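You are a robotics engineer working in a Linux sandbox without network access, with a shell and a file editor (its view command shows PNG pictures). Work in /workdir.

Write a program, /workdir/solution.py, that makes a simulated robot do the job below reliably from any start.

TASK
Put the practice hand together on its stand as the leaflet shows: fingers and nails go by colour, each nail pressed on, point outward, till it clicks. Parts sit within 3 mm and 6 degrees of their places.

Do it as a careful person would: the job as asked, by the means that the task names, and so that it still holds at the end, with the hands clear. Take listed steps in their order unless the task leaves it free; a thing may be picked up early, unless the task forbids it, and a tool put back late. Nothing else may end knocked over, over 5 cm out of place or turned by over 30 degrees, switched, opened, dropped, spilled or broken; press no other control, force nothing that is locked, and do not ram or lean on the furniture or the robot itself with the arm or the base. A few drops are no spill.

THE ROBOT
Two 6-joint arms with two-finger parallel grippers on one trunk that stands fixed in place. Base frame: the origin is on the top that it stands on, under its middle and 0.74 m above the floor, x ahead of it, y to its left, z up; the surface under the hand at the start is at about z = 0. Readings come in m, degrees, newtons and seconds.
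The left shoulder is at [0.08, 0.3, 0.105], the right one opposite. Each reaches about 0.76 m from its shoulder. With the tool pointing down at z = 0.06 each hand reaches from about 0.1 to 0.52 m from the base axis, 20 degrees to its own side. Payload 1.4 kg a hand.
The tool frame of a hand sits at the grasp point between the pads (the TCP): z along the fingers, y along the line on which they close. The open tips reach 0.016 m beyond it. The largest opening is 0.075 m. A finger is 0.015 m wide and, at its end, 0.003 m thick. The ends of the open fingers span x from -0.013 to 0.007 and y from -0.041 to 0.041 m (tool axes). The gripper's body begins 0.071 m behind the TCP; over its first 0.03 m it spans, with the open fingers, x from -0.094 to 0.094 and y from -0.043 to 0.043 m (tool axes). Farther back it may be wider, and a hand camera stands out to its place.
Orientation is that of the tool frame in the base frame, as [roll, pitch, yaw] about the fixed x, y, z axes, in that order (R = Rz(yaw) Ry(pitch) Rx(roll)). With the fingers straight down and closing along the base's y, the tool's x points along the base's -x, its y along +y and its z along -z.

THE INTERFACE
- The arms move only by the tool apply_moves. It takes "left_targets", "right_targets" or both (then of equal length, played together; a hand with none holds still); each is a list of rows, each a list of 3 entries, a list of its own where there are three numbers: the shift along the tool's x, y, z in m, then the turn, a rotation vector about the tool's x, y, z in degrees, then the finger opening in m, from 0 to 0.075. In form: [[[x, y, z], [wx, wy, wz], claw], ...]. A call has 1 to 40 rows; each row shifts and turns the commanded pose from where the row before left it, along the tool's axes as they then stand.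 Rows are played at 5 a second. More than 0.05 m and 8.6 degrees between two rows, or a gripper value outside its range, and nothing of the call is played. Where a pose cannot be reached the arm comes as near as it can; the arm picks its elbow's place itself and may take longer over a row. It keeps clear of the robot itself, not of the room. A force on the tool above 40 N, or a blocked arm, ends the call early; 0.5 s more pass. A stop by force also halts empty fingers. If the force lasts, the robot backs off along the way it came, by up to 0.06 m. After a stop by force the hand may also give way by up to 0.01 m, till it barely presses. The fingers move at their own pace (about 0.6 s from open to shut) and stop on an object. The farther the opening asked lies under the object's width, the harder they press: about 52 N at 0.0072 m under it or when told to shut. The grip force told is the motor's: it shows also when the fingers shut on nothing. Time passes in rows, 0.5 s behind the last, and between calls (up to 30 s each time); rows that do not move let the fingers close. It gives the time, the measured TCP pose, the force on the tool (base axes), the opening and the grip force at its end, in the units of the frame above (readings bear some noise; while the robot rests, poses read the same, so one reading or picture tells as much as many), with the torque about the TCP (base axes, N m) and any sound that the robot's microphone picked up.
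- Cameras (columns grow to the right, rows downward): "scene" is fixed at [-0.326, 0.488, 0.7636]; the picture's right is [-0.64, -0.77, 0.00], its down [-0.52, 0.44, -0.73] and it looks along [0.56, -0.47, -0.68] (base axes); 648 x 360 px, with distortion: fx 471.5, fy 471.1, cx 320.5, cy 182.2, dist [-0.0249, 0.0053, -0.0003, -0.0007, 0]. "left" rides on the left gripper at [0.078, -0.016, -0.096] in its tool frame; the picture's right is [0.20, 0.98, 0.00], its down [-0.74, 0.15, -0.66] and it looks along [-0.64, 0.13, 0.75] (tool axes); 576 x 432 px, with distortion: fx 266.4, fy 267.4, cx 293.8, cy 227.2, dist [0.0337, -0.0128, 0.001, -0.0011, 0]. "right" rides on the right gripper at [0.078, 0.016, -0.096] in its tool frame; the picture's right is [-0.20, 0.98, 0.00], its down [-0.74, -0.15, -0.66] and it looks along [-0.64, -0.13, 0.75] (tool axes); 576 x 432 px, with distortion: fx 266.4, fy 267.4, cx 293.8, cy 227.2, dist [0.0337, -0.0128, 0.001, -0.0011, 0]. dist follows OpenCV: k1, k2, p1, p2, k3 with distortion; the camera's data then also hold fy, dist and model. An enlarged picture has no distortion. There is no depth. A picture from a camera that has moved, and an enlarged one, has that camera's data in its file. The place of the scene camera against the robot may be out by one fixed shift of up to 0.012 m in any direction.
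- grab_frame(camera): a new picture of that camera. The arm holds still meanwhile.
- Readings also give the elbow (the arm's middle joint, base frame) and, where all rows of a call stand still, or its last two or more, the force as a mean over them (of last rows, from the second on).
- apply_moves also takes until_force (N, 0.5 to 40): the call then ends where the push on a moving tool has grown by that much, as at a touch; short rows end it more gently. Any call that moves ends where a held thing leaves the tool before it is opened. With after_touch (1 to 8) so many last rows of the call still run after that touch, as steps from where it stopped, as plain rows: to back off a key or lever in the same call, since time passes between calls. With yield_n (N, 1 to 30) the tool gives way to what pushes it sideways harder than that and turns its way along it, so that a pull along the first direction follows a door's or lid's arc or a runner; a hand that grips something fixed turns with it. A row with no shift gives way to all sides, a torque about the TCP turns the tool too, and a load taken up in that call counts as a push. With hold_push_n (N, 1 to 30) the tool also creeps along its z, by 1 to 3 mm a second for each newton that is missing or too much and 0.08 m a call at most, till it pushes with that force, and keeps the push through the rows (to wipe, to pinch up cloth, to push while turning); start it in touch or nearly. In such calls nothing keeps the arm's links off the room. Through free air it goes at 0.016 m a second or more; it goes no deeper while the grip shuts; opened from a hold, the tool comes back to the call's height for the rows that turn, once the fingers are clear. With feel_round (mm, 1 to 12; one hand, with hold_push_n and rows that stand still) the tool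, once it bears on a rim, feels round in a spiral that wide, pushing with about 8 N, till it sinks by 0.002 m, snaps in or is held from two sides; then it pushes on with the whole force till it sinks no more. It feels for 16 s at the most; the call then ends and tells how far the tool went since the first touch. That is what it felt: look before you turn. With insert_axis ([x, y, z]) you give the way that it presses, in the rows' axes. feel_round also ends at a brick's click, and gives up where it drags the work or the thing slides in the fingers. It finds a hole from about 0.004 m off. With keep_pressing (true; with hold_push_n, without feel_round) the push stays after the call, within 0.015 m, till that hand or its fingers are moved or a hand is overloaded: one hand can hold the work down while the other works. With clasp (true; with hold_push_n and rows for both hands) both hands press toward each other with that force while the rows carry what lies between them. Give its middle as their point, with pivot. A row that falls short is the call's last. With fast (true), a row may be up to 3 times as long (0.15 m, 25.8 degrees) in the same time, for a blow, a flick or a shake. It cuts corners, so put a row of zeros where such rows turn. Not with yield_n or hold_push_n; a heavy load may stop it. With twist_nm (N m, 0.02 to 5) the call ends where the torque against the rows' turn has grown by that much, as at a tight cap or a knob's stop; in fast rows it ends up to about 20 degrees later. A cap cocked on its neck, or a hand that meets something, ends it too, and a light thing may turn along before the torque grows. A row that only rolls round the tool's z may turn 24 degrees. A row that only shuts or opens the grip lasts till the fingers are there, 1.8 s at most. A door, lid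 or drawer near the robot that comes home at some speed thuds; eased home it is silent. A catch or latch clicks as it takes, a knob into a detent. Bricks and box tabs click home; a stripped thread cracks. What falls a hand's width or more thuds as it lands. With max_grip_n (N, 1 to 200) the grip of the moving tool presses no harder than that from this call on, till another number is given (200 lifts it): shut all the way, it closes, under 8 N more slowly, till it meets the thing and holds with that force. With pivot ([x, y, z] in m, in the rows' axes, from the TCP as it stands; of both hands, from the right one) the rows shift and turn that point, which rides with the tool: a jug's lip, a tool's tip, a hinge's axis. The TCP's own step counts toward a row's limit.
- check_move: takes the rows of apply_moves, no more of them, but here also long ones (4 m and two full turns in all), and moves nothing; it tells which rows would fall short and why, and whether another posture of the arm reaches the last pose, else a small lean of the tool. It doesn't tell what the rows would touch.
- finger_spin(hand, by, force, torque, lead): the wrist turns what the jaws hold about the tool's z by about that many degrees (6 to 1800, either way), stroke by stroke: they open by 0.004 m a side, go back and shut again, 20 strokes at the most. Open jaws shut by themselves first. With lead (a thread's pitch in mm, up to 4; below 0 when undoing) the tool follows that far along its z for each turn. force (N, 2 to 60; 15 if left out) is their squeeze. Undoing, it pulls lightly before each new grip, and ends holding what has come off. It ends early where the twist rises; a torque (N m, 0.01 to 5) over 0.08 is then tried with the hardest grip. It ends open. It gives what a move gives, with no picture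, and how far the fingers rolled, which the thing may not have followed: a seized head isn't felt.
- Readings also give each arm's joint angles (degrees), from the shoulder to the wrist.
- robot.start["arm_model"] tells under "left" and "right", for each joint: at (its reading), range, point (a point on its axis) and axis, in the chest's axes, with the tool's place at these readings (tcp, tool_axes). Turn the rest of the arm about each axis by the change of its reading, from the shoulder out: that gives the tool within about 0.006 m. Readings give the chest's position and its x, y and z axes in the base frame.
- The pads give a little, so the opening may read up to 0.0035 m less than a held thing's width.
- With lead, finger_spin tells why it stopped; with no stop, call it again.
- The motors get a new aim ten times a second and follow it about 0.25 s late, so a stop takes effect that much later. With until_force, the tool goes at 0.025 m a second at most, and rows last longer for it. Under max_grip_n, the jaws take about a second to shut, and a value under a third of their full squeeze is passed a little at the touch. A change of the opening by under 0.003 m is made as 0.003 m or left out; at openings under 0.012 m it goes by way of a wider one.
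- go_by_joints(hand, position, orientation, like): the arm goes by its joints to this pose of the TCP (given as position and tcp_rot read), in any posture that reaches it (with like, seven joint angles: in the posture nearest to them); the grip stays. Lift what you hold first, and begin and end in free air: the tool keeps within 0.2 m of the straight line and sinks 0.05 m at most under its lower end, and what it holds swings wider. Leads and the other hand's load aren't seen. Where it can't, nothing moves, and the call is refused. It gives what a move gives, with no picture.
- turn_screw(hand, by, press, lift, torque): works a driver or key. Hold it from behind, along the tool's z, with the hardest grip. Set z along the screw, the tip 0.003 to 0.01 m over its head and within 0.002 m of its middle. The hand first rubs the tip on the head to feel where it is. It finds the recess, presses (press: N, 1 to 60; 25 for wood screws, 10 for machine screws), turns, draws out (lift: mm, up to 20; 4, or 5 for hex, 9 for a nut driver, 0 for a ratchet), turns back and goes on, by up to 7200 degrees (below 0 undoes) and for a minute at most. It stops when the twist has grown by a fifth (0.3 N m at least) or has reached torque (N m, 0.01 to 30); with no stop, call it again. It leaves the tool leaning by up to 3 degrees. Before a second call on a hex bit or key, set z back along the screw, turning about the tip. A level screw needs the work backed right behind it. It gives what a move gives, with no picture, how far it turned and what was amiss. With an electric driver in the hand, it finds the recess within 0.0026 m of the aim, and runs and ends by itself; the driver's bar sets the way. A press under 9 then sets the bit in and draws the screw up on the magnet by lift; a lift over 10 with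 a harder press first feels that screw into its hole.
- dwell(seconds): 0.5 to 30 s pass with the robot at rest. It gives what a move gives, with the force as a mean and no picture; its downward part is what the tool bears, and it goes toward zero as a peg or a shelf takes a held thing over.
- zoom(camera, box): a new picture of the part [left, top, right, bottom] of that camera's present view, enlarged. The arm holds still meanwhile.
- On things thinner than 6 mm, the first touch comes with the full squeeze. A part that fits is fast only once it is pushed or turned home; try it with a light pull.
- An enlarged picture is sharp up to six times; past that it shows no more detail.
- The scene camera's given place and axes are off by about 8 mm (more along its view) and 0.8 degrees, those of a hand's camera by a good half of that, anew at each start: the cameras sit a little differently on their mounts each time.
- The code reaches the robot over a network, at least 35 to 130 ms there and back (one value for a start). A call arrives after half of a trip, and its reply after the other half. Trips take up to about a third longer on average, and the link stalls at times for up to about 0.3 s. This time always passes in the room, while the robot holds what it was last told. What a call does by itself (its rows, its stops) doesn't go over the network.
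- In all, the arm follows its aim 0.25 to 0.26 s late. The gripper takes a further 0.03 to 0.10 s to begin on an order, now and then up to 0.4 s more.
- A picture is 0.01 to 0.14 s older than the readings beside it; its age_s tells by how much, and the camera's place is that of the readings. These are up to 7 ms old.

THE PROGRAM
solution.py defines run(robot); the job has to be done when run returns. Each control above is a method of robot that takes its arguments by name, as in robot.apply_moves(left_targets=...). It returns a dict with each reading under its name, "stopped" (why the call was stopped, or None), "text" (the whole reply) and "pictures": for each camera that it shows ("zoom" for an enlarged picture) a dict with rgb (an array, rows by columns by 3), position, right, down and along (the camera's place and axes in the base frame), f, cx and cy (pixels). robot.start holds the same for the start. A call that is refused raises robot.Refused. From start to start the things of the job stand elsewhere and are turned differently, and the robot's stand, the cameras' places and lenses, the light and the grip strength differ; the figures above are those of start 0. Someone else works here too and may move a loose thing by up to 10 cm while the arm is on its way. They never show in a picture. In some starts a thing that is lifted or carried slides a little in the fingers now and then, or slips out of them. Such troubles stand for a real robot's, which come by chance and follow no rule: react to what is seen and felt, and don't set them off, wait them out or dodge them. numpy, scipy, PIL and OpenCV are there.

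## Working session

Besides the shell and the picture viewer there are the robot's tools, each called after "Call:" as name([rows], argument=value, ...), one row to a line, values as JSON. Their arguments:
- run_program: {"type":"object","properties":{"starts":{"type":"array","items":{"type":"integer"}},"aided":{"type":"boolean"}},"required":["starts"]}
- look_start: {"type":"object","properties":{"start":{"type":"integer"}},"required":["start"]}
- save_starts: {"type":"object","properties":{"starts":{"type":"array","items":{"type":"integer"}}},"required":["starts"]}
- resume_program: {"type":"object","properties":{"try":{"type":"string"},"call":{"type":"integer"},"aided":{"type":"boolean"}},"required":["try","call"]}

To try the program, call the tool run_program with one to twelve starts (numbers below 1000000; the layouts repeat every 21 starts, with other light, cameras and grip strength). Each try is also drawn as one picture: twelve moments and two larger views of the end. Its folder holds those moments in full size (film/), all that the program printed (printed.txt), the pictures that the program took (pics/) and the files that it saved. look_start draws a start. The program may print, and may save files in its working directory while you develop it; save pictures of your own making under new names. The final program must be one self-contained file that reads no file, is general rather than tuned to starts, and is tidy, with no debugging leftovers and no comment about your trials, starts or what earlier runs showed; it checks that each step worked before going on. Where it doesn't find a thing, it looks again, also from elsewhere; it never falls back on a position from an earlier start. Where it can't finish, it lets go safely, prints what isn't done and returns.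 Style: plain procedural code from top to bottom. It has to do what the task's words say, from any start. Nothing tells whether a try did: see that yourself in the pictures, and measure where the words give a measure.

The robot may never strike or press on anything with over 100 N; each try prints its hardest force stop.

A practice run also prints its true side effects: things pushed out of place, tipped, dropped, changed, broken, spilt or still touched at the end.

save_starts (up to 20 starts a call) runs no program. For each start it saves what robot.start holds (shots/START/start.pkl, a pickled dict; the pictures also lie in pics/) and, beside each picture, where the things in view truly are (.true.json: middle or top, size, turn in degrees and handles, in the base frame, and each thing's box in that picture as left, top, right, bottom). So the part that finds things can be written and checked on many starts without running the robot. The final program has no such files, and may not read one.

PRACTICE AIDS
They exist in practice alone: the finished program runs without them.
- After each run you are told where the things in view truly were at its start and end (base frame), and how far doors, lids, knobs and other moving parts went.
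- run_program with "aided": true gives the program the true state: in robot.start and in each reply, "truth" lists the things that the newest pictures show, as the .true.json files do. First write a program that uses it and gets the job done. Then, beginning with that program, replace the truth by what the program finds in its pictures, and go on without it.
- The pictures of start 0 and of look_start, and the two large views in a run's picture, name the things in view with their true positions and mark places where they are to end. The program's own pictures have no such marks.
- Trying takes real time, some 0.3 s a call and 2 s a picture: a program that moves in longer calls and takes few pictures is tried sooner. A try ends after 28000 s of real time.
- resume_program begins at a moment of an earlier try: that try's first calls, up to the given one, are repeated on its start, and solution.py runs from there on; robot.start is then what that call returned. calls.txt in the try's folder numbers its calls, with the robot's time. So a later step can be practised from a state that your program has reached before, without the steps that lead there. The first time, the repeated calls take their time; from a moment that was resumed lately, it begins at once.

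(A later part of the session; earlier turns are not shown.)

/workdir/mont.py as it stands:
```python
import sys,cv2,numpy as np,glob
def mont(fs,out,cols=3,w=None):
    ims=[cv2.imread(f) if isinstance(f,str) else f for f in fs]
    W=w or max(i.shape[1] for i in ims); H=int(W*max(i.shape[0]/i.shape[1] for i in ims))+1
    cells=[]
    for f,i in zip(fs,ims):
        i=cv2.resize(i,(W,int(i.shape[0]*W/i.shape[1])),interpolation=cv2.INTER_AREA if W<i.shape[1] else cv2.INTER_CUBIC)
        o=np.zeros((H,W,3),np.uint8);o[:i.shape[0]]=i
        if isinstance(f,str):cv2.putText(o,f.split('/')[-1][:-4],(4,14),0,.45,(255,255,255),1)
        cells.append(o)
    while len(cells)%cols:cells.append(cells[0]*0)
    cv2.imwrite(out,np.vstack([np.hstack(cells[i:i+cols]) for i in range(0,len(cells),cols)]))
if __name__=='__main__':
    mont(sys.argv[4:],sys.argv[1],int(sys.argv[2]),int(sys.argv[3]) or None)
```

Call:
run_program(starts=[490,492,504,475,479,505,506,519,520,512,518,510], aided=true)

```text
start 490: the program ran to its end; ended at 4680 s after 2977 calls; force stops 1, the hardest at 55 N; side effects: none; picture: runs/052_start490/film.png
truly, at the start (base frame, m): hand stand middle [0.48, -0.054, 0.015], turned -1.0 degrees; practice palm middle [0.72, -0.03, 0.011], turned -162.0 degrees; red ball thumb middle [0.04, 0.078, 0.008], turned 95.0 degrees; yellow ball finger middle [0.289, 0.07, 0.008], turned 0.0 degrees; green ball finger middle [0.142, 0.179, 0.008], turned -53.0 degrees; blue ball finger middle [0.369, 0.141, 0.008], turned 115.0 degrees; purple ball finger middle [0.21, 0.059, 0.008], turned 169.0 degrees; red almond nail middle [0.293, 0.142, 0.006], turned -117.0 degrees; yellow almond nail middle [0.156, 0.01, 0.006], turned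 57.0 degrees; green almond nail middle [0.339, 0.041, 0.006], turned -22.0 degrees; blue almond nail middle [0.238, -0.005, 0.006], turned 26.0 degrees; purple almond nail middle [0.174, -0.036, 0.005], turned -72.0 degrees; leaflet middle [0.59, -0.332, 0.133], turned 172.0 degrees; tip holder middle [0.217, -0.074, 0.01], turned -7.0 degrees
truly, at the end (base frame, m): hand stand middle [0.369, -0.006, 0.015], turned 17.0 degrees; practice palm middle [0.219, -0.141, 0.011], turned 62.0 degrees; red ball thumb middle [0.313, -0.04, 0.02], turned 84.0 degrees; yellow ball finger middle [0.317, 0.036, 0.02], turned 40.0 degrees; green ball finger middle [0.229, 0.119, 0.008], turned -52.0 degrees; blue ball finger middle [0.38, 0.055, 0.02], turned 5.0 degrees; purple ball finger middle [0.414, 0.047, 0.02], turned 165.0 degrees; red almond nail middle [0.289, -0.037, 0.023], turned 81.0 degrees; green almond nail middle [0.26, 0.143, 0.011], turned -52.0 degrees; blue almond nail middle [0.228, 0.039, 0.005], turned 88.0 degrees; purple almond nail middle [0.154, 0.018, 0.005], turned -93.0 degrees; art brush middle [-0.035, -0.405, 0.125], turned -85.0 degrees

start 492: the program ran to its end; ended at 1294 s after 882 calls; force stops 0; side effects: none; picture: runs/052_start492/film.png
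truly, at the start (base frame, m): hand stand middle [0.376, 0.197, 0.015], turned 40.0 degrees; practice palm middle [0.533, 0.365, 0.011], turned -67.0 degrees; red ball thumb middle [0.08, -0.123, 0.008], turned -158.0 degrees; yellow ball finger middle [0.164, 0.122, 0.008], turned 44.0 degrees; green ball finger middle [-0.026, 0.116, 0.008], turned -40.0 degrees; blue ball finger middle [0.189, 0.165, 0.008], turned 42.0 degrees; purple ball finger middle [0.138, 0.042, 0.008], turned 50.0 degrees; red almond nail middle [0.342, 0.009, 0.006], turned 21.0 degrees; yellow almond nail middle [0.081, -0.021, 0.006], turned 156.0 degrees; green almond nail middle [0.217, 0.058, 0.006], turned -174.0 degrees; blue almond nail middle [0.313, -0.044, 0.006], turned 12.0 degrees; purple almond nail middle [0.346, -0.078, 0.006], turned 20.0 degrees; art brush middle [0.262, -0.452, 0.125], turned -40.0 degrees; art brush middle [0.259, -0.465, 0.126], turned -37.0 degrees; tall glass middle [0.242, -0.452, 0.075], turned -135.0 degrees; art brush middle [0.244, -0.473, 0.126], turned -85.0 degrees
truly, at the end (base frame, m): hand stand middle [0.376, 0.197, 0.015], turned 40.0 degrees; practice palm middle [0.404, 0.165, 0.023], turned 40.0 degrees; red ball thumb middle [0.344, 0.142, 0.02], turned 102.0 degrees; blue ball finger middle [0.364, 0.258, 0.02], turned 26.0 degrees; purple ball finger middle [0.399, 0.257, 0.02], turned 7.0 degrees; red almond nail middle [0.321, 0.137, 0.023], turned 103.0 degrees; green almond nail middle [0.307, 0.27, 0.022], turned 44.0 degrees; blue almond nail middle [0.349, 0.29, 0.022], turned 27.0 degrees; purple almond nail middle [0.396, 0.284, 0.023], turned 8.0 degrees; art brush middle [0.262, -0.452, 0.125], turned -40.0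 degrees; art brush middle [0.259, -0.465, 0.126], turned -37.0 degrees; art brush middle [0.244, -0.473, 0.126], turned -85.0 degrees; art brush middle [0.232, -0.47, 0.126], turned -117.0 degrees; tall glass middle [0.242, -0.452, 0.075], turned -135.0 degrees

start 504: the program ran to its end; ended at 1350 s after 1031 calls; force stops 0; side effects: none; picture: runs/052_start504/film.png
truly, at the start (base frame, m): hand stand middle [0.361, 0.152, 0.015], turned -92.0 degrees; practice palm middle [0.232, 0.361, 0.011], turned -76.0 degrees; red ball thumb middle [0.146, 0.213, 0.008], turned 160.0 degrees; yellow ball finger middle [0.155, -0.029, 0.008], turned -75.0 degrees; green ball finger middle [0.227, -0.212, 0.008], turned -52.0 degrees; blue ball finger middle [0.256, 0.008, 0.008], turned 85.0 degrees; purple ball finger middle [0.096, -0.099, 0.008], turned 86.0 degrees; red almond nail middle [0.276, -0.124, 0.006], turned -138.0 degrees; yellow almond nail middle [0.446, -0.213, 0.006], turned 86.0 degrees; green almond nail middle [0.448, -0.027, 0.006], turned -69.0 degrees; blue almond nail middle [0.491, -0.132, 0.006], turned -138.0 degrees; purple almond nail middle [0.398, -0.103, 0.006], turned 114.0 degrees; tip holder middle [0.347, -0.105, 0.01], turned 90.0 degrees; leaflet middle [0.628, 0.22, 0.133], turned -86.0 degrees; tall glass middle [0.69, -0.399, 0.075], turned -90.0 degrees
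truly, at the end (base frame, m): hand stand middle [0.361, 0.152, 0.015], turned -92.0 degrees; practice palm middle [0.318, 0.153, 0.023], turned -92.0 degrees; red ball thumb middle [0.339, 0.213, 0.02], turned -28.0 degrees; yellow ball finger middle [0.41, 0.187, 0.02], turned -71.0 degrees; green ball finger middle [0.422, 0.154, 0.02], turned -89.0 degrees; blue ball finger middle [0.413, 0.121, 0.02], turned -105.0 degrees; purple ball finger middle [0.389, 0.096, 0.02], turned -125.0 degrees; red almond nail middle [0.351, 0.235, 0.023], turned -28.0 degrees; yellow almond nail middle [0.442, 0.198, 0.022], turned -70.0 degrees; green almond nail middle [0.46, 0.155, 0.022], turned -89.0 degrees; blue almond nail middle [0.446, 0.112, 0.022], turned -105.0 degrees; purple almond nail middle [0.411, 0.08, 0.022], turned -124.0 degrees

start 475: the program ran to its end; ended at 2629 s after 1684 calls; force stops 0; side effects: none; picture: runs/052_start475/film.png
truly, at the start (base frame, m): hand stand middle [0.364, -0.204, 0.015], turned 133.0 degrees; practice palm middle [0.218, 0.024, 0.011], turned 67.0 degrees; red ball thumb middle [0.679, -0.539, 0.008], turned 129.0 degrees; yellow ball finger middle [0.395, -0.441, 0.008], turned 111.0 degrees; green ball finger middle [0.569, -0.578, 0.008], turned -88.0 degrees; blue ball finger middle [0.271, -0.399, 0.008], turned 113.0 degrees; purple ball finger middle [0.464, -0.508, 0.008], turned -136.0 degrees; yellow almond nail middle [0.616, -0.529, 0.006], turned -162.0 degrees; purple almond nail middle [0.547, -0.431, 0.006], turned 168.0 degrees; leaflet middle [0.484, 0.039, 0.133], turned -46.0 degrees; cotton bud pot middle [0.065, 0.631, 0.048], turned -45.0 degrees
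truly, at the end (base frame, m): hand stand middle [0.364, -0.204, 0.015], turned 133.0 degrees; practice palm middle [0.394, -0.174, 0.023], turned 132.0 degrees; red ball thumb middle [0.42, -0.232, 0.02], turned -166.0 degrees; yellow ball finger middle [0.352, -0.262, 0.02], turned 154.0 degrees; green ball finger middle [0.32, -0.248, 0.02], turned 136.0 degrees; blue ball finger middle [0.304, -0.218, 0.02], turned 118.0 degrees; purple ball finger middle [0.302, -0.183, 0.02], turned 100.0 degrees; yellow almond nail middle [0.547, -0.534, 0.006], turned -55.0 degrees; blue almond nail middle [0.273, -0.235, 0.022], turned 118.0 degrees; purple almond nail middle [0.275, -0.188, 0.022], turned 99.0 degrees

start 479: the program ran to its end; ended at 1168 s after 794 calls; force stops 0; side effects: none; picture: runs/052_start479/film.png
truly, at the start (base frame, m): hand stand middle [0.398, -0.196, 0.015], turned 134.0 degrees; practice palm middle [0.243, -0.004, 0.011], turned -39.0 degrees; red ball thumb middle [0.53, -0.506, 0.008], turned 168.0 degrees; yellow ball finger middle [0.313, -0.398, 0.008], turned 168.0 degrees; green ball finger middle [0.484, -0.632, 0.008], turned 143.0 degrees; blue ball finger middle [0.357, -0.492, 0.008], turned 47.0 degrees; purple ball finger middle [0.438, -0.459, 0.008], turned 156.0 degrees; red almond nail middle [0.532, -0.329, 0.02], turned 135.0 degrees; yellow almond nail middle [0.718, -0.337, 0.006], turned 110.0 degrees; green almond nail middle [0.484, -0.392, 0.006], turned 169.0 degrees; blue almond nail middle [0.599, -0.219, 0.006], turned -139.0 degrees; purple almond nail middle [0.564, -0.445, 0.006], turned -130.0 degrees; leaflet middle [0.556, 0.057, 0.133], turned -44.0 degrees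; cotton bud pot middle [0.065, 0.631, 0.048], turned -45.0 degrees
truly, at the end (base frame, m): hand stand middle [0.389, -0.129, 0.015], turned 134.0 degrees; practice palm middle [0.419, -0.099, 0.023], turned 133.0 degrees; red ball thumb middle [0.446, -0.157, 0.02], turned -165.0 degrees; yellow ball finger middle [0.379, -0.189, 0.02], turned 156.0 degrees; green ball finger middle [0.347, -0.174, 0.02], turned 136.0 degrees; blue ball finger middle [0.329, -0.145, 0.02], turned 119.0 degrees; purple ball finger middle [0.327, -0.109, 0.02], turned 100.0 degrees; red almond nail middle [0.452, -0.181, 0.022], turned -166.0 degrees; yellow almond nail middle [0.365, -0.22, 0.023], turned 155.0 degrees; green almond nail middle [0.32, -0.202, 0.023], turned 136.0 degrees; blue almond nail middle [0.298, -0.161, 0.023], turned 119.0 degrees; purple almond nail middle [0.3, -0.114, 0.023], turned 100.0 degrees

start 505: the program ran to its end; ended at 3025 s after 1966 calls; force stops 1, the hardest at 46 N; side effects: none; picture: runs/052_start505/film.png
truly, at the start (base frame, m): hand stand middle [0.508, -0.066, 0.015], turned 9.0 degrees; practice palm middle [0.712, 0.081, 0.011], turned -6.0 degrees; red ball thumb middle [0.04, 0.122, 0.008], turned -101.0 degrees; yellow ball finger middle [0.3, 0.124, 0.008], turned 8.0 degrees; green ball finger middle [0.092, -0.014, 0.008], turned -22.0 degrees; blue ball finger middle [0.352, 0.148, 0.008], turned 15.0 degrees; purple ball finger middle [0.226, 0.085, 0.008], turned 3.0 degrees; red almond nail middle [0.336, 0.011, 0.006], turned -155.0 degrees; yellow almond nail middle [0.176, 0.032, 0.006], turned 51.0 degrees; green almond nail middle [0.377, 0.07, 0.006], turned 52.0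 degrees; blue almond nail middle [0.277, -0.236, 0.006], turned 4.0 degrees; purple almond nail middle [0.203, -0.147, 0.006], turned 79.0 degrees; leaflet middle [0.58, -0.344, 0.133], turned 175.0 degrees; tip holder middle [0.245, -0.047, 0.01], turned 0.0 degrees
truly, at the end (base frame, m): hand stand middle [0.508, -0.066, 0.015], turned 9.0 degrees; practice palm middle [0.515, -0.108, 0.023], turned 9.0 degrees; red ball thumb middle [0.452, -0.098, 0.02], turned 73.0 degrees; yellow ball finger middle [0.464, -0.024, 0.02], turned 32.0 degrees; green ball finger middle [0.494, -0.006, 0.02], turned 14.0 degrees; blue ball finger middle [0.529, -0.008, 0.02], turned -6.0 degrees; purple ball finger middle [0.559, -0.027, 0.02], turned -25.0 degrees; red almond nail middle [0.429, -0.091, 0.022], turned 72.0 degrees; yellow almond nail middle [0.446, 0.005, 0.022], turned 32.0 degrees; green almond nail middle [0.484, 0.031, 0.023], turned 14.0 degrees; blue almond nail middle [0.533, 0.027, 0.022], turned -6.0 degrees; purple almond nail middle [0.571, -0.002, 0.022], turned -24.0 degrees

start 506: the program ran to its end; ended at 1790 s after 1221 calls; force stops 0; side effects: none; picture: runs/052_start506/film.png
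truly, at the start (base frame, m): hand stand middle [0.494, -0.021, 0.015], turned -3.0 degrees; practice palm middle [0.744, -0.133, 0.011], turned 49.0 degrees; red ball thumb middle [0.187, 0.056, 0.008], turned -98.0 degrees; yellow ball finger middle [0.297, 0.069, 0.008], turned 108.0 degrees; blue ball finger middle [0.415, 0.202, 0.008], turned 62.0 degrees; red almond nail middle [0.29, 0.0, 0.006], turned -93.0 degrees; green almond nail middle [0.346, -0.074, 0.02], turned -4.0 degrees; purple almond nail middle [0.236, -0.015, 0.006], turned -154.0 degrees; leaflet middle [0.446, -0.352, 0.133], turned -178.0 degrees; tip holder middle [0.254, -0.072, 0.01], turned -4.0 degrees
truly, at the end (base frame, m): hand stand middle [0.494, -0.021, 0.015], turned -3.0 degrees; practice palm middle [0.494, -0.064, 0.023], turned -2.0 degrees; red ball thumb middle [0.433, -0.042, 0.02], turned 61.0 degrees; yellow ball finger middle [0.459, 0.028, 0.02], turned 20.0 degrees; green ball finger middle [0.492, 0.039, 0.02], turned 3.0 degrees; blue ball finger middle [0.526, 0.031, 0.02], turned -16.0 degrees; purple ball finger middle [0.149, 0.07, 0.008], turned 73.0 degrees; red almond nail middle [0.412, -0.03, 0.023], turned 60.0 degrees; yellow almond nail middle [0.447, 0.061, 0.023], turned 21.0 degrees; green almond nail middle [0.489, 0.078, 0.023], turned 2.0 degrees; blue almond nail middle [0.535, 0.065, 0.022], turned -13.0 degrees; purple almond nail middle [0.122, 0.078, 0.013], turned 73.0 degrees; leaflet middle [0.446, -0.352, 0.133], turned -178.0 degrees

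start 519: the program ran to its end; ended at 1358 s after 1146 calls; force stops 0; side effects: none; picture: runs/052_start519/film.png
truly, at the start (base frame, m): hand stand middle [0.488, -0.037, 0.015], turned 5.0 degrees; practice palm middle [0.753, 0.042, 0.011], turned 115.0 degrees; red ball thumb middle [0.231, -0.161, 0.008], turned -89.0 degrees; yellow ball finger middle [0.317, 0.17, 0.008], turned 21.0 degrees; green ball finger middle [0.202, 0.166, 0.008], turned 75.0 degrees; blue ball finger middle [0.375, 0.158, 0.008], turned -13.0 degrees; purple ball finger middle [0.197, 0.032, 0.008], turned 32.0 degrees; red almond nail middle [0.321, -0.154, 0.006], turned 138.0 degrees; yellow almond nail middle [0.257, 0.083, 0.006], turned -43.0 degrees; green almond nail middle [0.33, -0.009, 0.006], turned -147.0 degrees; blue almond nail middle [0.247, -0.113, 0.006], turned -116.0 degrees; purple almond nail middle [0.148, -0.178, 0.006], turned -81.0 degrees; leaflet middle [0.514, -0.322, 0.133], turned -175.0 degrees; tip holder middle [0.245, -0.047, 0.01], turned 0.0 degrees
truly, at the end (base frame, m): hand stand middle [0.488, -0.037, 0.015], turned 5.0 degrees; practice palm middle [0.492, -0.08, 0.023], turned 6.0 degrees; red ball thumb middle [0.429, -0.066, 0.02], turned 68.0 degrees; yellow ball finger middle [0.445, 0.007, 0.02], turned 28.0 degrees; green ball finger middle [0.476, 0.023, 0.02], turned 11.0 degrees; blue ball finger middle [0.511, 0.019, 0.02], turned -8.0 degrees; purple ball finger middle [0.54, -0.001, 0.02], turned -27.0 degrees; red almond nail middle [0.407, -0.057, 0.022], turned 68.0 degrees; yellow almond nail middle [0.429, 0.037, 0.022], turned 28.0 degrees; blue almond nail middle [0.516,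 0.053, 0.022], turned -8.0 degrees; purple almond nail middle [0.552, 0.024, 0.023], turned -27.0 degrees; leaflet middle [0.514, -0.322, 0.133], turned -175.0 degrees

start 520: the program ran to its end; ended at 1587 s after 1295 calls; force stops 0; side effects: none; picture: runs/052_start520/film.png
truly, at the start (base frame, m): hand stand middle [0.492, -0.023, 0.015], turned 1.0 degrees; practice palm middle [0.749, -0.074, 0.011], turned -65.0 degrees; red ball thumb middle [0.113, 0.144, 0.008], turned -121.0 degrees; yellow ball finger middle [0.371, 0.189, 0.008], turned 17.0 degrees; green ball finger middle [0.114, 0.04, 0.008], turned 5.0 degrees; blue ball finger middle [0.338, 0.082, 0.008], turned -1.0 degrees; purple ball finger middle [0.208, 0.083, 0.008], turned 113.0 degrees; red almond nail middle [0.322, -0.136, 0.006], turned -23.0 degrees; yellow almond nail middle [0.2, -0.092, 0.006], turned 28.0 degrees; green almond nail middle [0.424, 0.148, 0.006], turned 11.0 degrees; blue almond nail middle [0.248, -0.123, 0.006], turned -18.0 degrees; purple almond nail middle [0.223, 0.152, 0.006], turned -30.0 degrees; leaflet middle [0.517, -0.346, 0.133], turned -174.0 degrees; tip holder middle [0.245, -0.047, 0.01], turned 0.0 degrees
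truly, at the end (base frame, m): hand stand middle [0.492, -0.024, 0.015], turned 1.0 degrees; practice palm middle [0.494, -0.066, 0.023], turned 2.0 degrees; red ball thumb middle [0.432, -0.049, 0.02], turned 65.0 degrees; yellow ball finger middle [0.452, 0.023, 0.02], turned 25.0 degrees; green ball finger middle [0.483, 0.038, 0.02], turned 9.0 degrees; blue ball finger middle [0.518, 0.032, 0.02], turned -10.0 degrees; purple ball finger middle [0.546, 0.01, 0.02], turned -29.0 degrees; red almond nail middle [0.41, -0.038, 0.023], turned 63.0 degrees; yellow almond nail middle [0.438, 0.054, 0.023], turned 24.0 degrees; green almond nail middle [0.477, 0.076, 0.022], turned 9.0 degrees; blue almond nail middle [0.523, 0.067, 0.022], turned -9.0 degrees; purple almond nail middle [0.559, 0.034, 0.022], turned -26.0 degrees; leaflet middle [0.517, -0.346, 0.133], turned -174.0 degrees

start 512: the program ran to its end; ended at 975 s after 713 calls; force stops 0; side effects: none; picture: runs/052_start512/film.png
truly, at the start (base frame, m): hand stand middle [0.348, 0.148, 0.015], turned 83.0 degrees; practice palm middle [0.224, 0.454, 0.011], turned 153.0 degrees; red ball thumb middle [0.23, -0.118, 0.008], turned 44.0 degrees; yellow ball finger middle [0.251, -0.046, 0.008], turned -72.0 degrees; green ball finger middle [0.144, -0.245, 0.008], turned 21.0 degrees; blue ball finger middle [0.081, -0.02, 0.008], turned 10.0 degrees; purple ball finger middle [0.173, -0.039, 0.008], turned -173.0 degrees; red almond nail middle [0.381, -0.062, 0.006], turned -88.0 degrees; yellow almond nail middle [0.454, -0.121, 0.006], turned -83.0 degrees; green almond nail middle [0.343, -0.013, 0.02], turned 90.0 degrees; blue almond nail middle [0.32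, -0.158, 0.006], turned -103.0 degrees; purple almond nail middle [0.524, -0.086, 0.006], turned -152.0 degrees; leaflet middle [0.629, 0.271, 0.133], turned -85.0 degrees; tip holder middle [0.347, -0.105, 0.01], turned 90.0 degrees; tall glass middle [0.69, -0.399, 0.075], turned -90.0 degrees
truly, at the end (base frame, m): hand stand middle [0.348, 0.148, 0.015], turned 83.0 degrees; practice palm middle [0.391, 0.143, 0.023], turned 81.0 degrees; red ball thumb middle [0.362, 0.086, 0.02], turned 146.0 degrees; yellow ball finger middle [0.295, 0.119, 0.02], turned 105.0 degrees; green ball finger middle [0.287, 0.153, 0.02], turned 87.0 degrees; blue ball finger middle [0.299, 0.185, 0.02], turned 68.0 degrees; purple ball finger middle [0.326, 0.209, 0.02], turned 48.0 degrees; red almond nail middle [0.349, 0.066, 0.023], turned 146.0 degrees; yellow almond nail middle [0.263, 0.11, 0.023], turned 104.0 degrees; green almond nail middle [0.248, 0.155, 0.023], turned 87.0 degrees; blue almond nail middle [0.266, 0.198, 0.023], turned 69.0 degrees; purple almond nail middle [0.306, 0.227, 0.023], turned 49.0 degrees

start 518: the program ran to its end; ended at 1396 s after 1081 calls; force stops 0; side effects: none; picture: runs/052_start518/film.png
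truly, at the start (base frame, m): hand stand middle [0.493, -0.023, 0.015], turned 0.0 degrees; practice palm middle [0.749, 0.09, 0.011], turned -125.0 degrees; red ball thumb middle [0.299, 0.193, 0.008], turned -104.0 degrees; yellow ball finger middle [0.285, 0.077, 0.008], turned -11.0 degrees; green ball finger middle [0.098, 0.055, 0.008], turned -92.0 degrees; blue ball finger middle [0.465, 0.18, 0.008], turned 4.0 degrees; purple ball finger middle [0.353, 0.062, 0.008], turned 174.0 degrees; red almond nail middle [0.344, -0.116, 0.006], turned 39.0 degrees; green almond nail middle [0.373, -0.039, 0.006], turned 23.0 degrees; blue almond nail middle [0.234, 0.049, 0.006], turned -94.0 degrees; purple almond nail middle [0.168, -0.139, 0.006], turned -123.0 degrees; leaflet middle [0.536, -0.321, 0.133], turned -170.0 degrees; tip holder middle [0.245, -0.047, 0.01], turned 0.0 degrees
truly, at the end (base frame, m): hand stand middle [0.493, -0.024, 0.015], turned 0.0 degrees; practice palm middle [0.494, -0.067, 0.023], turned 0.0 degrees; red ball thumb middle [0.433, -0.047, 0.02], turned 63.0 degrees; yellow ball finger middle [0.456, 0.024, 0.02], turned 22.0 degrees; green ball finger middle [0.487, 0.037, 0.02], turned 5.0 degrees; blue ball finger middle [0.521, 0.03, 0.02], turned -13.0 degrees; purple ball finger middle [0.548, 0.008, 0.02], turned -30.0 degrees; red almond nail middle [0.411, -0.036, 0.022], turned 61.0 degrees; yellow almond nail middle [0.442, 0.055, 0.022], turned 23.0 degrees; green almond nail middle [0.484, 0.076, 0.022], turned 5.0 degrees; blue almond nail middle [0.529, 0.064, 0.023], turned -12.0 degrees; purple almond nail middle [0.562, 0.032, 0.023], turned -31.0 degrees; leaflet middle [0.536, -0.321, 0.133], turned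 -170.0 degrees

start 510: the program ran to its end; ended at 1059 s after 780 calls; force stops 0; side effects: none; picture: runs/052_start510/film.png
truly, at the start (base frame, m): hand stand middle [0.498, -0.061, 0.015], turned 1.0 degrees; practice palm middle [0.736, -0.002, 0.011], turned 46.0 degrees; red ball thumb middle [0.15, -0.21, 0.008], turned 40.0 degrees; yellow ball finger middle [0.384, 0.168, 0.008], turned 20.0 degrees; green ball finger middle [0.164, 0.081, 0.008], turned -179.0 degrees; blue ball finger middle [0.36, 0.056, 0.008], turned 3.0 degrees; purple ball finger middle [0.276, 0.128, 0.008], turned 83.0 degrees; red almond nail middle [0.291, -0.043, 0.02], turned 0.0 degrees; yellow almond nail middle [0.086, 0.0, 0.006], turned 163.0 degrees; green almond nail middle [0.316, -0.125, 0.006], turned -169.0 degrees; blue almond nail middle [0.245, -0.043, 0.02], turned 0.0 degrees; purple almond nail middle [0.277, 0.057, 0.006], turned 119.0 degrees; leaflet middle [0.455, -0.334, 0.133], turned -173.0 degrees; tip holder middle [0.245, -0.047, 0.01], turned 0.0 degrees
truly, at the end (base frame, m): hand stand middle [0.498, -0.061, 0.015], turned 1.0 degrees; practice palm middle [0.499, -0.104, 0.023], turned 1.0 degrees; red ball thumb middle [0.438, -0.084, 0.02], turned 63.0 degrees; yellow ball finger middle [0.461, -0.013, 0.02], turned 22.0 degrees; green ball finger middle [0.493, 0.0, 0.02], turned 4.0 degrees; blue ball finger middle [0.526, -0.007, 0.02], turned -13.0 degrees; purple ball finger middle [0.553, -0.029, 0.02], turned -31.0 degrees; red almond nail middle [0.416, -0.073, 0.023], turned 63.0 degrees; yellow almond nail middle [0.448, 0.019, 0.022], turned 22.0 degrees; green almond nail middle [0.49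, 0.039, 0.022], turned 5.0 degrees; blue almond nail middle [0.534, 0.027, 0.022], turned -12.0 degrees; purple almond nail middle [0.568, -0.005, 0.023], turned -31.0 degrees; leaflet middle [0.455, -0.334, 0.133], turned -173.0 degrees; art brush middle [-0.035, -0.405, 0.125], turned -85.0 degrees
```

```bash
cd /workdir && cp release_2.py solution.py; cat st.sh; ./st.sh 052 2>&1 | cut -c1-400 | head -80
```

```text
#!/bin/bash
# st.sh run : setbacks and outcome per start
for d in runs/$1_start*; do echo "== ${d##*start} $(grep -a 'END calls' $d/log.txt | cut -c1-30)"; grep -a "SETBACK\|FAILED\|EXC" $d/log.txt | sed 's/^\[[0-9]*\] //; s/ TRUE.*//; s/SETBACK //; s/the //g' | cut -c1-60 | sort | uniq -c | sort -rn | awk '{$1=$1; printf "%s; ", $0}'; echo; grep -a "review.*nail" $d/log.txt | grep -a TRUE | awk '{c=$3; t[c]=$NF} END{for(k in t)printf "%s t%s ",k,t[k]; print ""}'; done
== 475 [2629] END calls 1684 cpu 431.
61 hands cannot meet; 11 something is in way of right hand; 4 FAILED yellow nail; 2 jaws missed yellow nail; 1 yellow nail is not where it was; 1 palm slipped out of jaws; 1 palm has shifted in jaws; 
purple t1 red t1 yellow t170 blue t2 green t3 
== 479 [1168] END calls 794 cpu 145.1
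1 neither hand can look there; 
purple t1 red t0 yellow t2 blue t2 green t3 
== 490 [4680] END calls 2977 cpu 781.
6 purple finger is not where it was; 4 something is in way of left hand; 3 yellow nail slipped out of jaws; 3 something is in way of right hand; 3 purple finger is nowhere to be seen; 3 palm did not go in; 3 blue finger is not where it was; 2 right arm was held up; 2 purple finger slipped out of jaws; 2 palm slipped out of jaws; 2 palm is not where it was; 2 FAILED yellow nail; 1 right arm stopped
red t4 yellow t24 blue t24 green t1 
== 492 [1294] END calls 882 cpu 192.0
1 left arm finds no free way; 
purple t1 red t2 yellow t0 blue t0 green t4 
== 504 [1350] END calls 1031 cpu 140.
1 something is in way of left hand; 1 jaws missed purple nail; 
purple t1 red t3 yellow t1 blue t1 green t1 
== 505 [3025] END calls 1966 cpu 398.
4 something is in way of right hand; 2 something is in way of left hand; 2 purple finger is nowhere to be seen; 2 purple finger is not where it was; 1 purple nail has shifted in jaws; 1 left arm stopped short; 1 jaws stand on palm; 1 FAILED purple nail; 
purple t0 red t0 yellow t1 blue t24 green t0 
== 506 [1790] END calls 1221 cpu 284.
69 neither hand can look there; 2 FAILED purple finger; 1 something is in way of left hand; 1 purple finger is nowhere to be seen; 1 purple finger is not where it was; 1 FAILED purple nail; 
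purple t18 red t1 yellow t2 blue t1 green t1 
== 510 [1059] END calls 780 cpu 128.4
1 something is in way of right hand; 
purple t2 red t2 yellow t0 blue t1 green t1 
== 512 [975] END calls 713 cpu 107.08

purple t3 red t0 yellow t2 blue t2 green t2 
== 518 [1396] END calls 1081 cpu 151.
2 something is in way of right hand; 2 something is in way of left hand; 1 left arm cannot reach; 1 jaws stand on palm; 
purple t3 red t2 yellow t2 blue t4 green t0 
== 519 [1358] END calls 1146 cpu 154.
6 something is in way of right hand; 1 something is in way of left hand; 
purple t1 red t1 yellow t1 blue t1 green t1 
== 520 [1587] END calls 1295 cpu 146.
3 something is in way of left hand; 1 palm did not go in; 1 jaws stand on palm; 1 jaws missed red nail; 1 green nail has shifted in jaws; 
purple t0 red t3 yellow t4 blue t0 green t1 
```

```bash
cd /workdir && cat pre.sh; grep -a "advance\|SETBACK\|DONE\|FAILED\|pick \|pinch\|drag\|deliver\|STOPPED\|TEXT\|review\|END GAP" runs/052_start506/log.txt | sed -n '/purple finger/,$p' | uniq | cut -c1-190 | awk 'NR<=75'
```

```text
#!/bin/bash
# pre.sh run start from to [width]
grep -av "guessed\|renewed\|glimpse\|survey\| force \|stops so\|CHECK\|peek${6:+\|$6}" runs/$1_start$2/log.txt | awk -F'[][]' -v a=$3 -v b=$4 '$2>=a && $2<=b' | sed 's/seated False clicked False//; s/advance \([a-z ]*\) \[.*\] *T/adv T/; s/  */ /g; s/\[ /[/g; s/ \]/]/g; s/\(\.[0-9][0-9]\)[0-9]*/\1/g; s/\(fit [0-9]*\) [a-z]* \([a-z ]* m[^ ]* n[^ ]* s[^ ]*\).*/\1 \2/; s/; the commanded.*//; s/STOPPED stopped in//' | cut -c1-${5:-120} | uniq
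[520] advance purple finger [-394.1   19.9  -11.7   -0.2   -0.2 -166.4] seated False clicked False T [211. 197.   8.] yaw 159 tilt 0
[520] pick left [ -4.7  29.7  21.1  90.  -16.  162. ] cost 1.9
[534] deliver [ -2.7  30.   21.8  89.5 -12.4 163.3] seat 0.7 rest 3.0 [297. 167.   0.   0.]
[573] review purple finger [ 0.5 -2.4  2.5 -0.3 -2.5 -1.4] TRUE off [-0.4 -1.  -0.5 -2. ] tilt 0
[573] advance purple finger [ 0.1 -0.4  0.   0.2 -0.2 -1.3] seated True clicked False T [551.   7.  20.] yaw -36 tilt 0
[573] DONE purple finger TRUE off [-0.4 -1.  -0.5 -2. ] tilt 0
[582] advance red nail [ -37.4  129.5  -13.7   -5.9   32.4 -149.6] seated False clicked False T [290.   0.   6.] yaw -93 tilt 24
[582] pick right [ -0.   -2.9  15.9  90.    0.  171. ] cost 0.6
[612] deliver [ -0.3  -3.1  14.8  88.   -1.4 169.6] seat 0.3 rest 1.4 [275.  41. -24.   0.]
[692] TEXT heard: snap
[698] review red nail [ 0.9  0.4  1.6 -0.7 -2.5 -1.4] TRUE off [-0.6  0.7  1.8  0. ] tilt 1
[698] advance red nail [ 0.3  0.2  1.6 -0.4 -1.4 -1.4] seated True clicked True T [411. -30.  23.] yaw 60 tilt 1
[698] DONE red nail TRUE off [-0.6  0.7  1.8  0. ] tilt 1
[713] advance yellow nail [-283.   176.8  -15.2   25.1  -43.1 -109.4] seated False clicked False T [122. 128.   9.] yaw -96 tilt 42
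[713] pick right [   2.2    0.1   16.    90.     8.  -171. ] cost 2.5
[729] deliver [   2.2    0.5   15.7   88.6    8.7 -169.9] seat inf rest 2.1 [285.  87. -24.   0.]
[748] review yellow nail [-140.2   79.5  -14.4  -21.5  -13.9   67.9] TRUE off [-145.9   79.3  -15.2   67.9] tilt 24
[748] advance yellow nail [-140.3   79.5  -14.5  -21.5  -14.    67.9] seated False clicked False T [283.  85.   6.] yaw 89 tilt 24
[748] pick left [ -0.   -2.1  15.9 -90.    0.  171. ] cost 0.5
[771] deliver [  0.4  -1.   14.9 -88.6  -1.8 170.5] seat 0.1 rest 2.1 [273.  55. -24.   0.]
[795] TEXT heard: snap
[800] review yellow nail [-0.1  0.5  2.  -1.  -0.3  0.7] TRUE off [-0.6  0.6  1.8  1. ] tilt 2
[800] advance yellow nail [ 0.   0.   1.4 -1.1 -0.3  0.6] seated True clicked True T [447.  61.  23.] yaw 20 tilt 2
[800] DONE yellow nail TRUE off [-0.6  0.6  1.8  1. ] tilt 2
[816] advance green nail [-149.5 -150.1   -0.4    0.4    0.1   -4.5] seated False clicked False T [346. -74.  20.] yaw -4 tilt 0
[816] pick left [ -0.   -0.6  16.2 -90.    0.  162. ] cost 0.4
[839] deliver [ -0.6  -1.   15.8 -90.4   1.6 160.4] seat 0.4 rest 2.7 [ 271. -139.  -24.    0.]
[863] TEXT heard: snap
[868] review green nail [-0.3  0.4  0.9  1.1  0.9 -0.9] TRUE off [-0.3 -0.2  1.8 -1. ] tilt 1
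[868] advance green nail [-0.2  0.1  0.6  0.9  0.5 -1. ] seated True clicked True T [492.  79.  23.] yaw 0 tilt 1
[868] DONE green nail TRUE off [-0.3 -0.2  1.8 -1. ] tilt 1
[879] advance blue nail [-197.2 -197.9   -8.5   51.7   13.9 -142.5] seated False clicked False T [287. -80.  11.] yaw -167 tilt 42
[879] pinch right merit 1.7 opening 44 [  -8.3    0.7    8.6  174.7    0.5 -138.4] [[-1.2  0.   2.3]]
[911] deliver [  -8.1    1.1   10.3  175.4    2.9 -140. ] seat inf rest 3.6 [335.  77.   0.   0.]
[950] advance blue nail [-197.   -45.5  -14.2   -1.8   43.4    4.7] seated False clicked False T [337.  75.   5.] yaw -10 tilt 42
[950] pinch left merit 2.0 opening 38 [ -6.5   0.2   9.9  -0.5  -1.1 135.9] [[-0.7  0.   2.3]]
[970] deliver [ -6.8  -0.3   9.3  -0.8  -1.1 137.1] seat 2.6 rest 4.3 [405. 153.   0.   0.]
[982] review blue nail [-151.4   48.1  -15.   -22.2   12.4    3.4] TRUE off [-147.6   51.   -15.2    3. ] tilt 24
[982] advance blue nail [-151.4   48.1  -15.   -22.2   12.4    3.4] seated False clicked False T [407. 155.   6.] yaw -13 tilt 24
[982] pick left [ -2.2  -1.4  15.6  90.   -8.  180. ] cost 0.5
[1000] deliver [  -0.4   -0.9   15.    90.9   -3.3 -179.1] seat 1.4 rest 1.7 [385. 163. -24.   0.]
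[1041] review blue nail [ 1.1 -2.3  1.3 -0.8 -2.7  1.3] TRUE off [ 0.2 -0.2  2.8  2. ] tilt 2
[1041] advance blue nail [ 0.5 -0.8 -0.1 -0.5 -1.5  1.3] seated True clicked False T [536.  64.  24.] yaw -14 tilt 2
[1055] TEXT heard: snap
[1059] review blue nail [ 0.5 -0.9 -1.  -0.4 -0.7  1.8] TRUE off [-0.7 -0.5 -0.2  2. ] tilt 1
[1059] advance blue nail [ 0.2 -0.5 -1.  -0.4 -0.4  2. ] seated True clicked True T [535.  64.  21.] yaw -14 tilt 1
[1059] DONE blue nail TRUE off [-0.7 -0.5 -0.2  2. ] tilt 1
[1069] advance purple nail [-250.2 -217.8  -11.7  -15.3   25.6 -118.9] seated False clicked False T [236. -15.   6.] yaw -154 tilt 24
[1069] pick right [   0.    -7.8   15.2  -90.     0.  -153. ] cost 3.0
[1094] deliver [  -0.5   -8.3   15.1  -91.4    1.5 -153.6] seat inf rest 3.2 [165.  -1. -24.   0.]
[1109] review purple nail [-303.3 -258.5  -11.9  -17.9  -15.    88.6] TRUE off [-304.9 -266.2  -15.2   89.5] tilt 24
[1109] advance purple nail [-303.3 -258.4  -11.6  -18.3  -15.9   88.6] seated False clicked False T [164.  -7.   6.] yaw 55 tilt 24
[1109] pick right [ -0.   -7.2  15.7  90.    0.  144. ] cost 1.9
[1127] deliver [ -0.7  -6.7  15.4  88.4  -1.4 143.9] seat 1.8 rest 3.1 [181.  -3. -24.   0.]
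[1170] SETBACK the purple finger is not where it was
[1403] STOPPED stopped in row 4 (right hand): the arm was blocked (forearm on something outside); the commanded pose is now the measured one
[1403] TEXT the right forearm leant on something, up to 26 N
[1403] TEXT stops so far: 1
[1403] SETBACK the purple finger is nowhere to be seen
[1404] TEXT stops so far: 1
[1409] TEXT stops so far: 1
[1412] TEXT stops so far: 1
[1417] TEXT stops so far: 1
[1423] TEXT stops so far: 1
[1432] TEXT stops so far: 1
[1433] TEXT stops so far: 1
[1438] TEXT stops so far: 1
[1445] TEXT stops so far: 1
[1451] TEXT stops so far: 1
[1460] TEXT stops so far: 1
[1461] TEXT stops so far: 1
[1466] TEXT stops so far: 1
[1472] TEXT stops so far: 1
[1477] TEXT stops so far: 1
[1481] TEXT stops so far: 1
```

```bash
cd /workdir && grep -av "stops so far\|renewed" runs/052_start506/log.txt | awk -F'[][]' '$2>=1127 && $2<=1410' | cut -c1-170 | head -120
```

```text
[1127] fit 176 right purple nail m0.67 n40 s0.7 [ 0.4 -0.1  0.4 -2.   1.   1.2]
[1127] deliver [ -0.7  -6.7  15.4  88.4  -1.4 143.9] seat 1.8 rest 3.1 [181.  -3. -24.   0.]
[1127] peek purple nail 0.50 best 5 0.50
[1132] fit 177 right purple finger m1.00 n59 s0.7 [-0.8  0.6 -0.1  0.  -0.   0.1]
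[1135] fit 178 right purple nail m0.80 n47 s0.8 [ 0.1  0.2  0.   0.4 -0.2 -0.5]
[1135] fit 179 right purple finger m0.98 n43 s1.5 [ 0.9 -0.4  0.  -0.  -0.1 -0. ]
[1143] fit 180 right purple finger m0.81 n21 s1.2 [ 0.4  0.3  0.5  0.1 -0.2 -0.1]
[1152] before [-0.3 -0.2  5.3 -0.7  0.2 -0.1] TRUE off [-0.2 -1.6  6.8 -1. ] tilt 2
[1153]  force 3 [-0.3 -0.  -0.4]
[1154]  force 6 [-0.6 -0.1 -1.6]
[1155]  force 10 [-1.2 -0.4 -3.5]
[1156]  force 14 [-2.4 -1.1 -5.5]
[1157]  force 18 [ -1.8  -0.6 -10.1]
[1158]  force 22 [ -3.   -1.2 -13.4]
[1161] pressed 0 0 False [-0.3  2.6  1.7  0.3  0.3 -0.1] TRUE off [-0.6  0.6  1.8 -1. ] tilt 21
[1162]  force 10 [-1.2 -0.9 -2.8]
[1163]  force 20 [-4.9 -3.  -9.2]
[1164]  force 26 [ -6.4  -3.5 -17.6]
[1165]  force 30 [ -7.5  -3.1 -20.5]
[1168] harder False [-0.9  4.   3.3  1.4  0.5 -0.1] TRUE off [-0.5 -0.2  1.9 -0. ] tilt 15
[1170] fit 181 right purple nail m0.60 n38 s5.7 [ -1.   -1.5  -0.  -13.8  10.1  -0.6]
[1170] fit 182 right purple finger m0.04 n2 s0.9 [ 0.5 -0.4  0.2  0.  -0.1 -0.3]
[1170] fit 183 right purple finger m0.20 n11 s3.4 [11.3 -4.3  1.1  0.7 -0.5 -2.6]
[1170] SETBACK the purple finger is not where it was
[1177] examine purple finger False 0.00 lead 0.10 [534.  -15.4  12.3 -35.4   0.5  -0.3] T [502. -78. 100.] yaw -159 tilt 73
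[1177] guessed 184 None
[1181] examine purple finger False 0.03 lead 0.02 [502.3 -43.1  13.2 -29.1  20.9  -3.1] T [527.  32. 121.] yaw -131 tilt 24
[1181] guessed 185 m0.16 n10
[1191] examine purple finger False 0.06 lead 0.02 [572.   -5.8  13.8  36.6  -2.8  -2.5] T [ 561. -105.   93.] yaw 30 tilt 27
[1191] guessed 186 m0.21 n10
[1197] examine purple finger False 0.05 lead 0.03 [571.9  -6.6  13.4  35.9  -2.3  -1.7] T [451.  21.  63.] yaw -53 tilt 34
[1197] guessed 187 None
[1202] examine palm True 0.70 lead 0.74 [500.3 -60.3  11.9  -2.3   0.1  -0.2] T [493. -65.  23.] yaw -2 tilt 0
[1202] guessed 188 m1.00 n112
[1205] examine purple finger False 0.15 lead 0.06 [586.   75.8  13.6  55.9   2.5   1.8] T [545. -38. 141.] yaw 36 tilt 37
[1205] guessed 189 m0.27 n10
[1214] examine purple finger False 0.09 lead 0.09 [585.9  76.1  13.3  55.7   2.2   1.3] T [502.  71. 108.] yaw -152 tilt 36
[1214] guessed 190 m0.05 n5
[1221] examine purple finger False 0.14 lead 0.07 [ 534.1   71.2   11.5 -143.3   -6.     0. ] T [496.  24.  70.] yaw -48 tilt 6
[1221] guessed 191 m0.00 n0
[1226] examine purple finger False 0.10 lead 0.05 [ 535.1   70.8   12.  -142.5   10.4   -5.5] T [585. -44.  73.] yaw 4 tilt 28
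[1226] guessed 192 m0.23 n15
[1233] glimpse purple finger 0.62 False None [523.8 -28.6  12.   74.2   0.    0. ]
[1233] survey 193 right 0 0 0 1 0 2 1 1 109 0
[1233] survey 194 scene 0 0 1 1 0 2 2 1 109 0
[1240] glimpse purple finger 0.74 False 0.16 11 [ 581.4  114.6    0.2 -132.6   -0.3   -0.1]
[1240] survey 195 right 0 0 1 1 0 2 1 1 138 0
[1244] examine purple finger False 0.04 lead 0.02 [ 583.9  113.7    1.4 -127.2    6.6   -2.1] T [556. 119. 108.] yaw -153 tilt 49
[1244] guessed 196 m0.15 n13
[1253] examine purple finger False 0.05 lead 0.03 [689.3 221.9  -0.    9.3  -1.    1. ] T [608.  51. 104.] yaw 39 tilt 54
[1253] guessed 197 m0.29 n17
[1262] examine purple finger False 0.06 lead 0.01 [654.2 173.4  -4.2 -96.4 -16.4   2.1] T [575. 173.  42.] yaw -96 tilt 37
[1262] guessed 198 m0.25 n9
[1272] examine purple finger False 0.08 lead 0.08 [740.4 344.9   2.2 -92.8   9.8  -7.2] T [667.  44.  67.] yaw 19 tilt 48
[1272] guessed 199 m0.31 n17
[1277] glimpse purple finger 0.48 False 0.22 21 [373.9 397.    0.5 -67.1   0.6  -0.2]
[1277] survey 200 right 0 0 1 1 0 1 1 1 228 0
[1289] glimpse purple finger 0.46 False 0.19 6 [ 597.8 -238.1   -0.  -124.2    0.2    0.2]
[1289] survey 201 right 0 0 1 1 0 1 1 1 244 0
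[1294] glimpse purple finger 0.67 False 0.21 16 [ 375.6 -182.6    0.1 -102.8    0.     0.2]
[1294] survey 202 right 0 0 1 1 0 1 1 1 176 0
[1300] examine purple finger False 0.07 lead 0.05 [ 418.4 -188.    -1.6  -23.5   -1.4   -1.2] T [ 344. -184.  111.] yaw -40 tilt 30
[1300] guessed 203 m0.15 n7
[1305] examine purple finger False 0.11 lead 0.05 [ 418.3 -187.9   -1.8  -23.8   -2.4    2.2] T [ 427. -144.   97.] yaw -156 tilt 7
[1305] guessed 204 m0.20 n8
[1321] examine purple finger False 0.07 lead 0.02 [ 378.3 -183.6    1.3 -111.3   11.3   11.8] T [357. -93.  53.] yaw -115 tilt 30
[1321] guessed 205 m0.22 n12
[1321] survey 206 scene 0 0 1 1 0 1 1 1 111 0
[1332] glimpse purple finger 0.73 False 0.19 13 [400.2 214.6   0.9   9.8  -0.2   0.2]
[1332] survey 207 right 0 0 1 1 0 1 1 1 103 0
[1337] examine purple finger False 0.12 lead 0.09 [413.7 324.9  -0.   69.7   1.2  -2.9] T [372. 197. 110.] yaw 63 tilt 48
[1337] guessed 208 m0.30 n17
[1346] examine purple finger False 0.02 lead 0.00 [ 361.4  343.4   -3.5 -145.7  -10.    -0.5] T [331. 315.  71.] yaw -144 tilt 52
[1346] guessed 209 m0.11 n10
[1360] examine purple finger False 0.06 lead 0.01 [307.3 240.6  -3.7 -69.    3.7   2.5] T [294. 232.  24.] yaw -60 tilt 26
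[1360] guessed 210 m0.21 n9
[1367] glimpse purple finger 0.68 False 0.22 22 [ 134.7   15.3   -0.1 -152.2   -0.1   -0. ]
[1367] survey 211 right 0 0 1 1 0 1 1 1 59 1
[1374] examine purple finger False 0.12 lead 0.05 [153.  -13.8   7.5 -40.2   1.3 -88.7] T [146. -60. 101.] yaw -45 tilt 43
[1374] guessed 212 m0.32 n18
[1380] examine purple finger False 0.04 lead 0.00 [ 136.1   13.4    0.3 -147.1    7.8   -4.8] T [140.  60. 101.] yaw -135 tilt 24
[1380] guessed 213 m0.13 n12
[1384] examine purple finger False 0.10 lead 0.05 [ 155.4   20.1   -1.  -151.4    0.4    0.1] T [221.  20.  73.] yaw -162 tilt 51
[1384] guessed 214 m0.22 n18
[1392] examine purple finger False 0.06 lead 0.00 [170.4 -46.7  13.3 -58.    6.5  82.4] T [132. -59.  70.] yaw -60 tilt 10
[1392] guessed 215 m0.58 n26
[1403] STOPPED stopped in row 4 (right hand): the arm was blocked (forearm on something outside); the commanded pose is now the measured one
[1403] TEXT the right forearm leant on something, up to 26 N
[1403] SETBACK the purple finger is nowhere to be seen
[1409] glimpse purple finger 0.67 False 0.23 23 [ 169.8   76.     0.1 -116.1   -0.5   -0. ]
[1409] survey 216 right 0 0 1 1 0 1 1 1 114 0
```

```bash
cd /workdir && python3 mont.py v/a.png 4 450 runs/052_start506/f{178,179,180,181,182,183,184,188}.jpg; grep -a -n "" runs/052_start506/calls.txt | awk -F'[ :]+' 'NR>=880 && NR<=900' | cut -c1-200 | head -5
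```

```text
880:880 1240.1 s zoom
881:881 1240.2 s zoom
882:882 1240.3 s zoom
883:883 1243.7 s apply_moves
884:884 1244.0 s zoom
```

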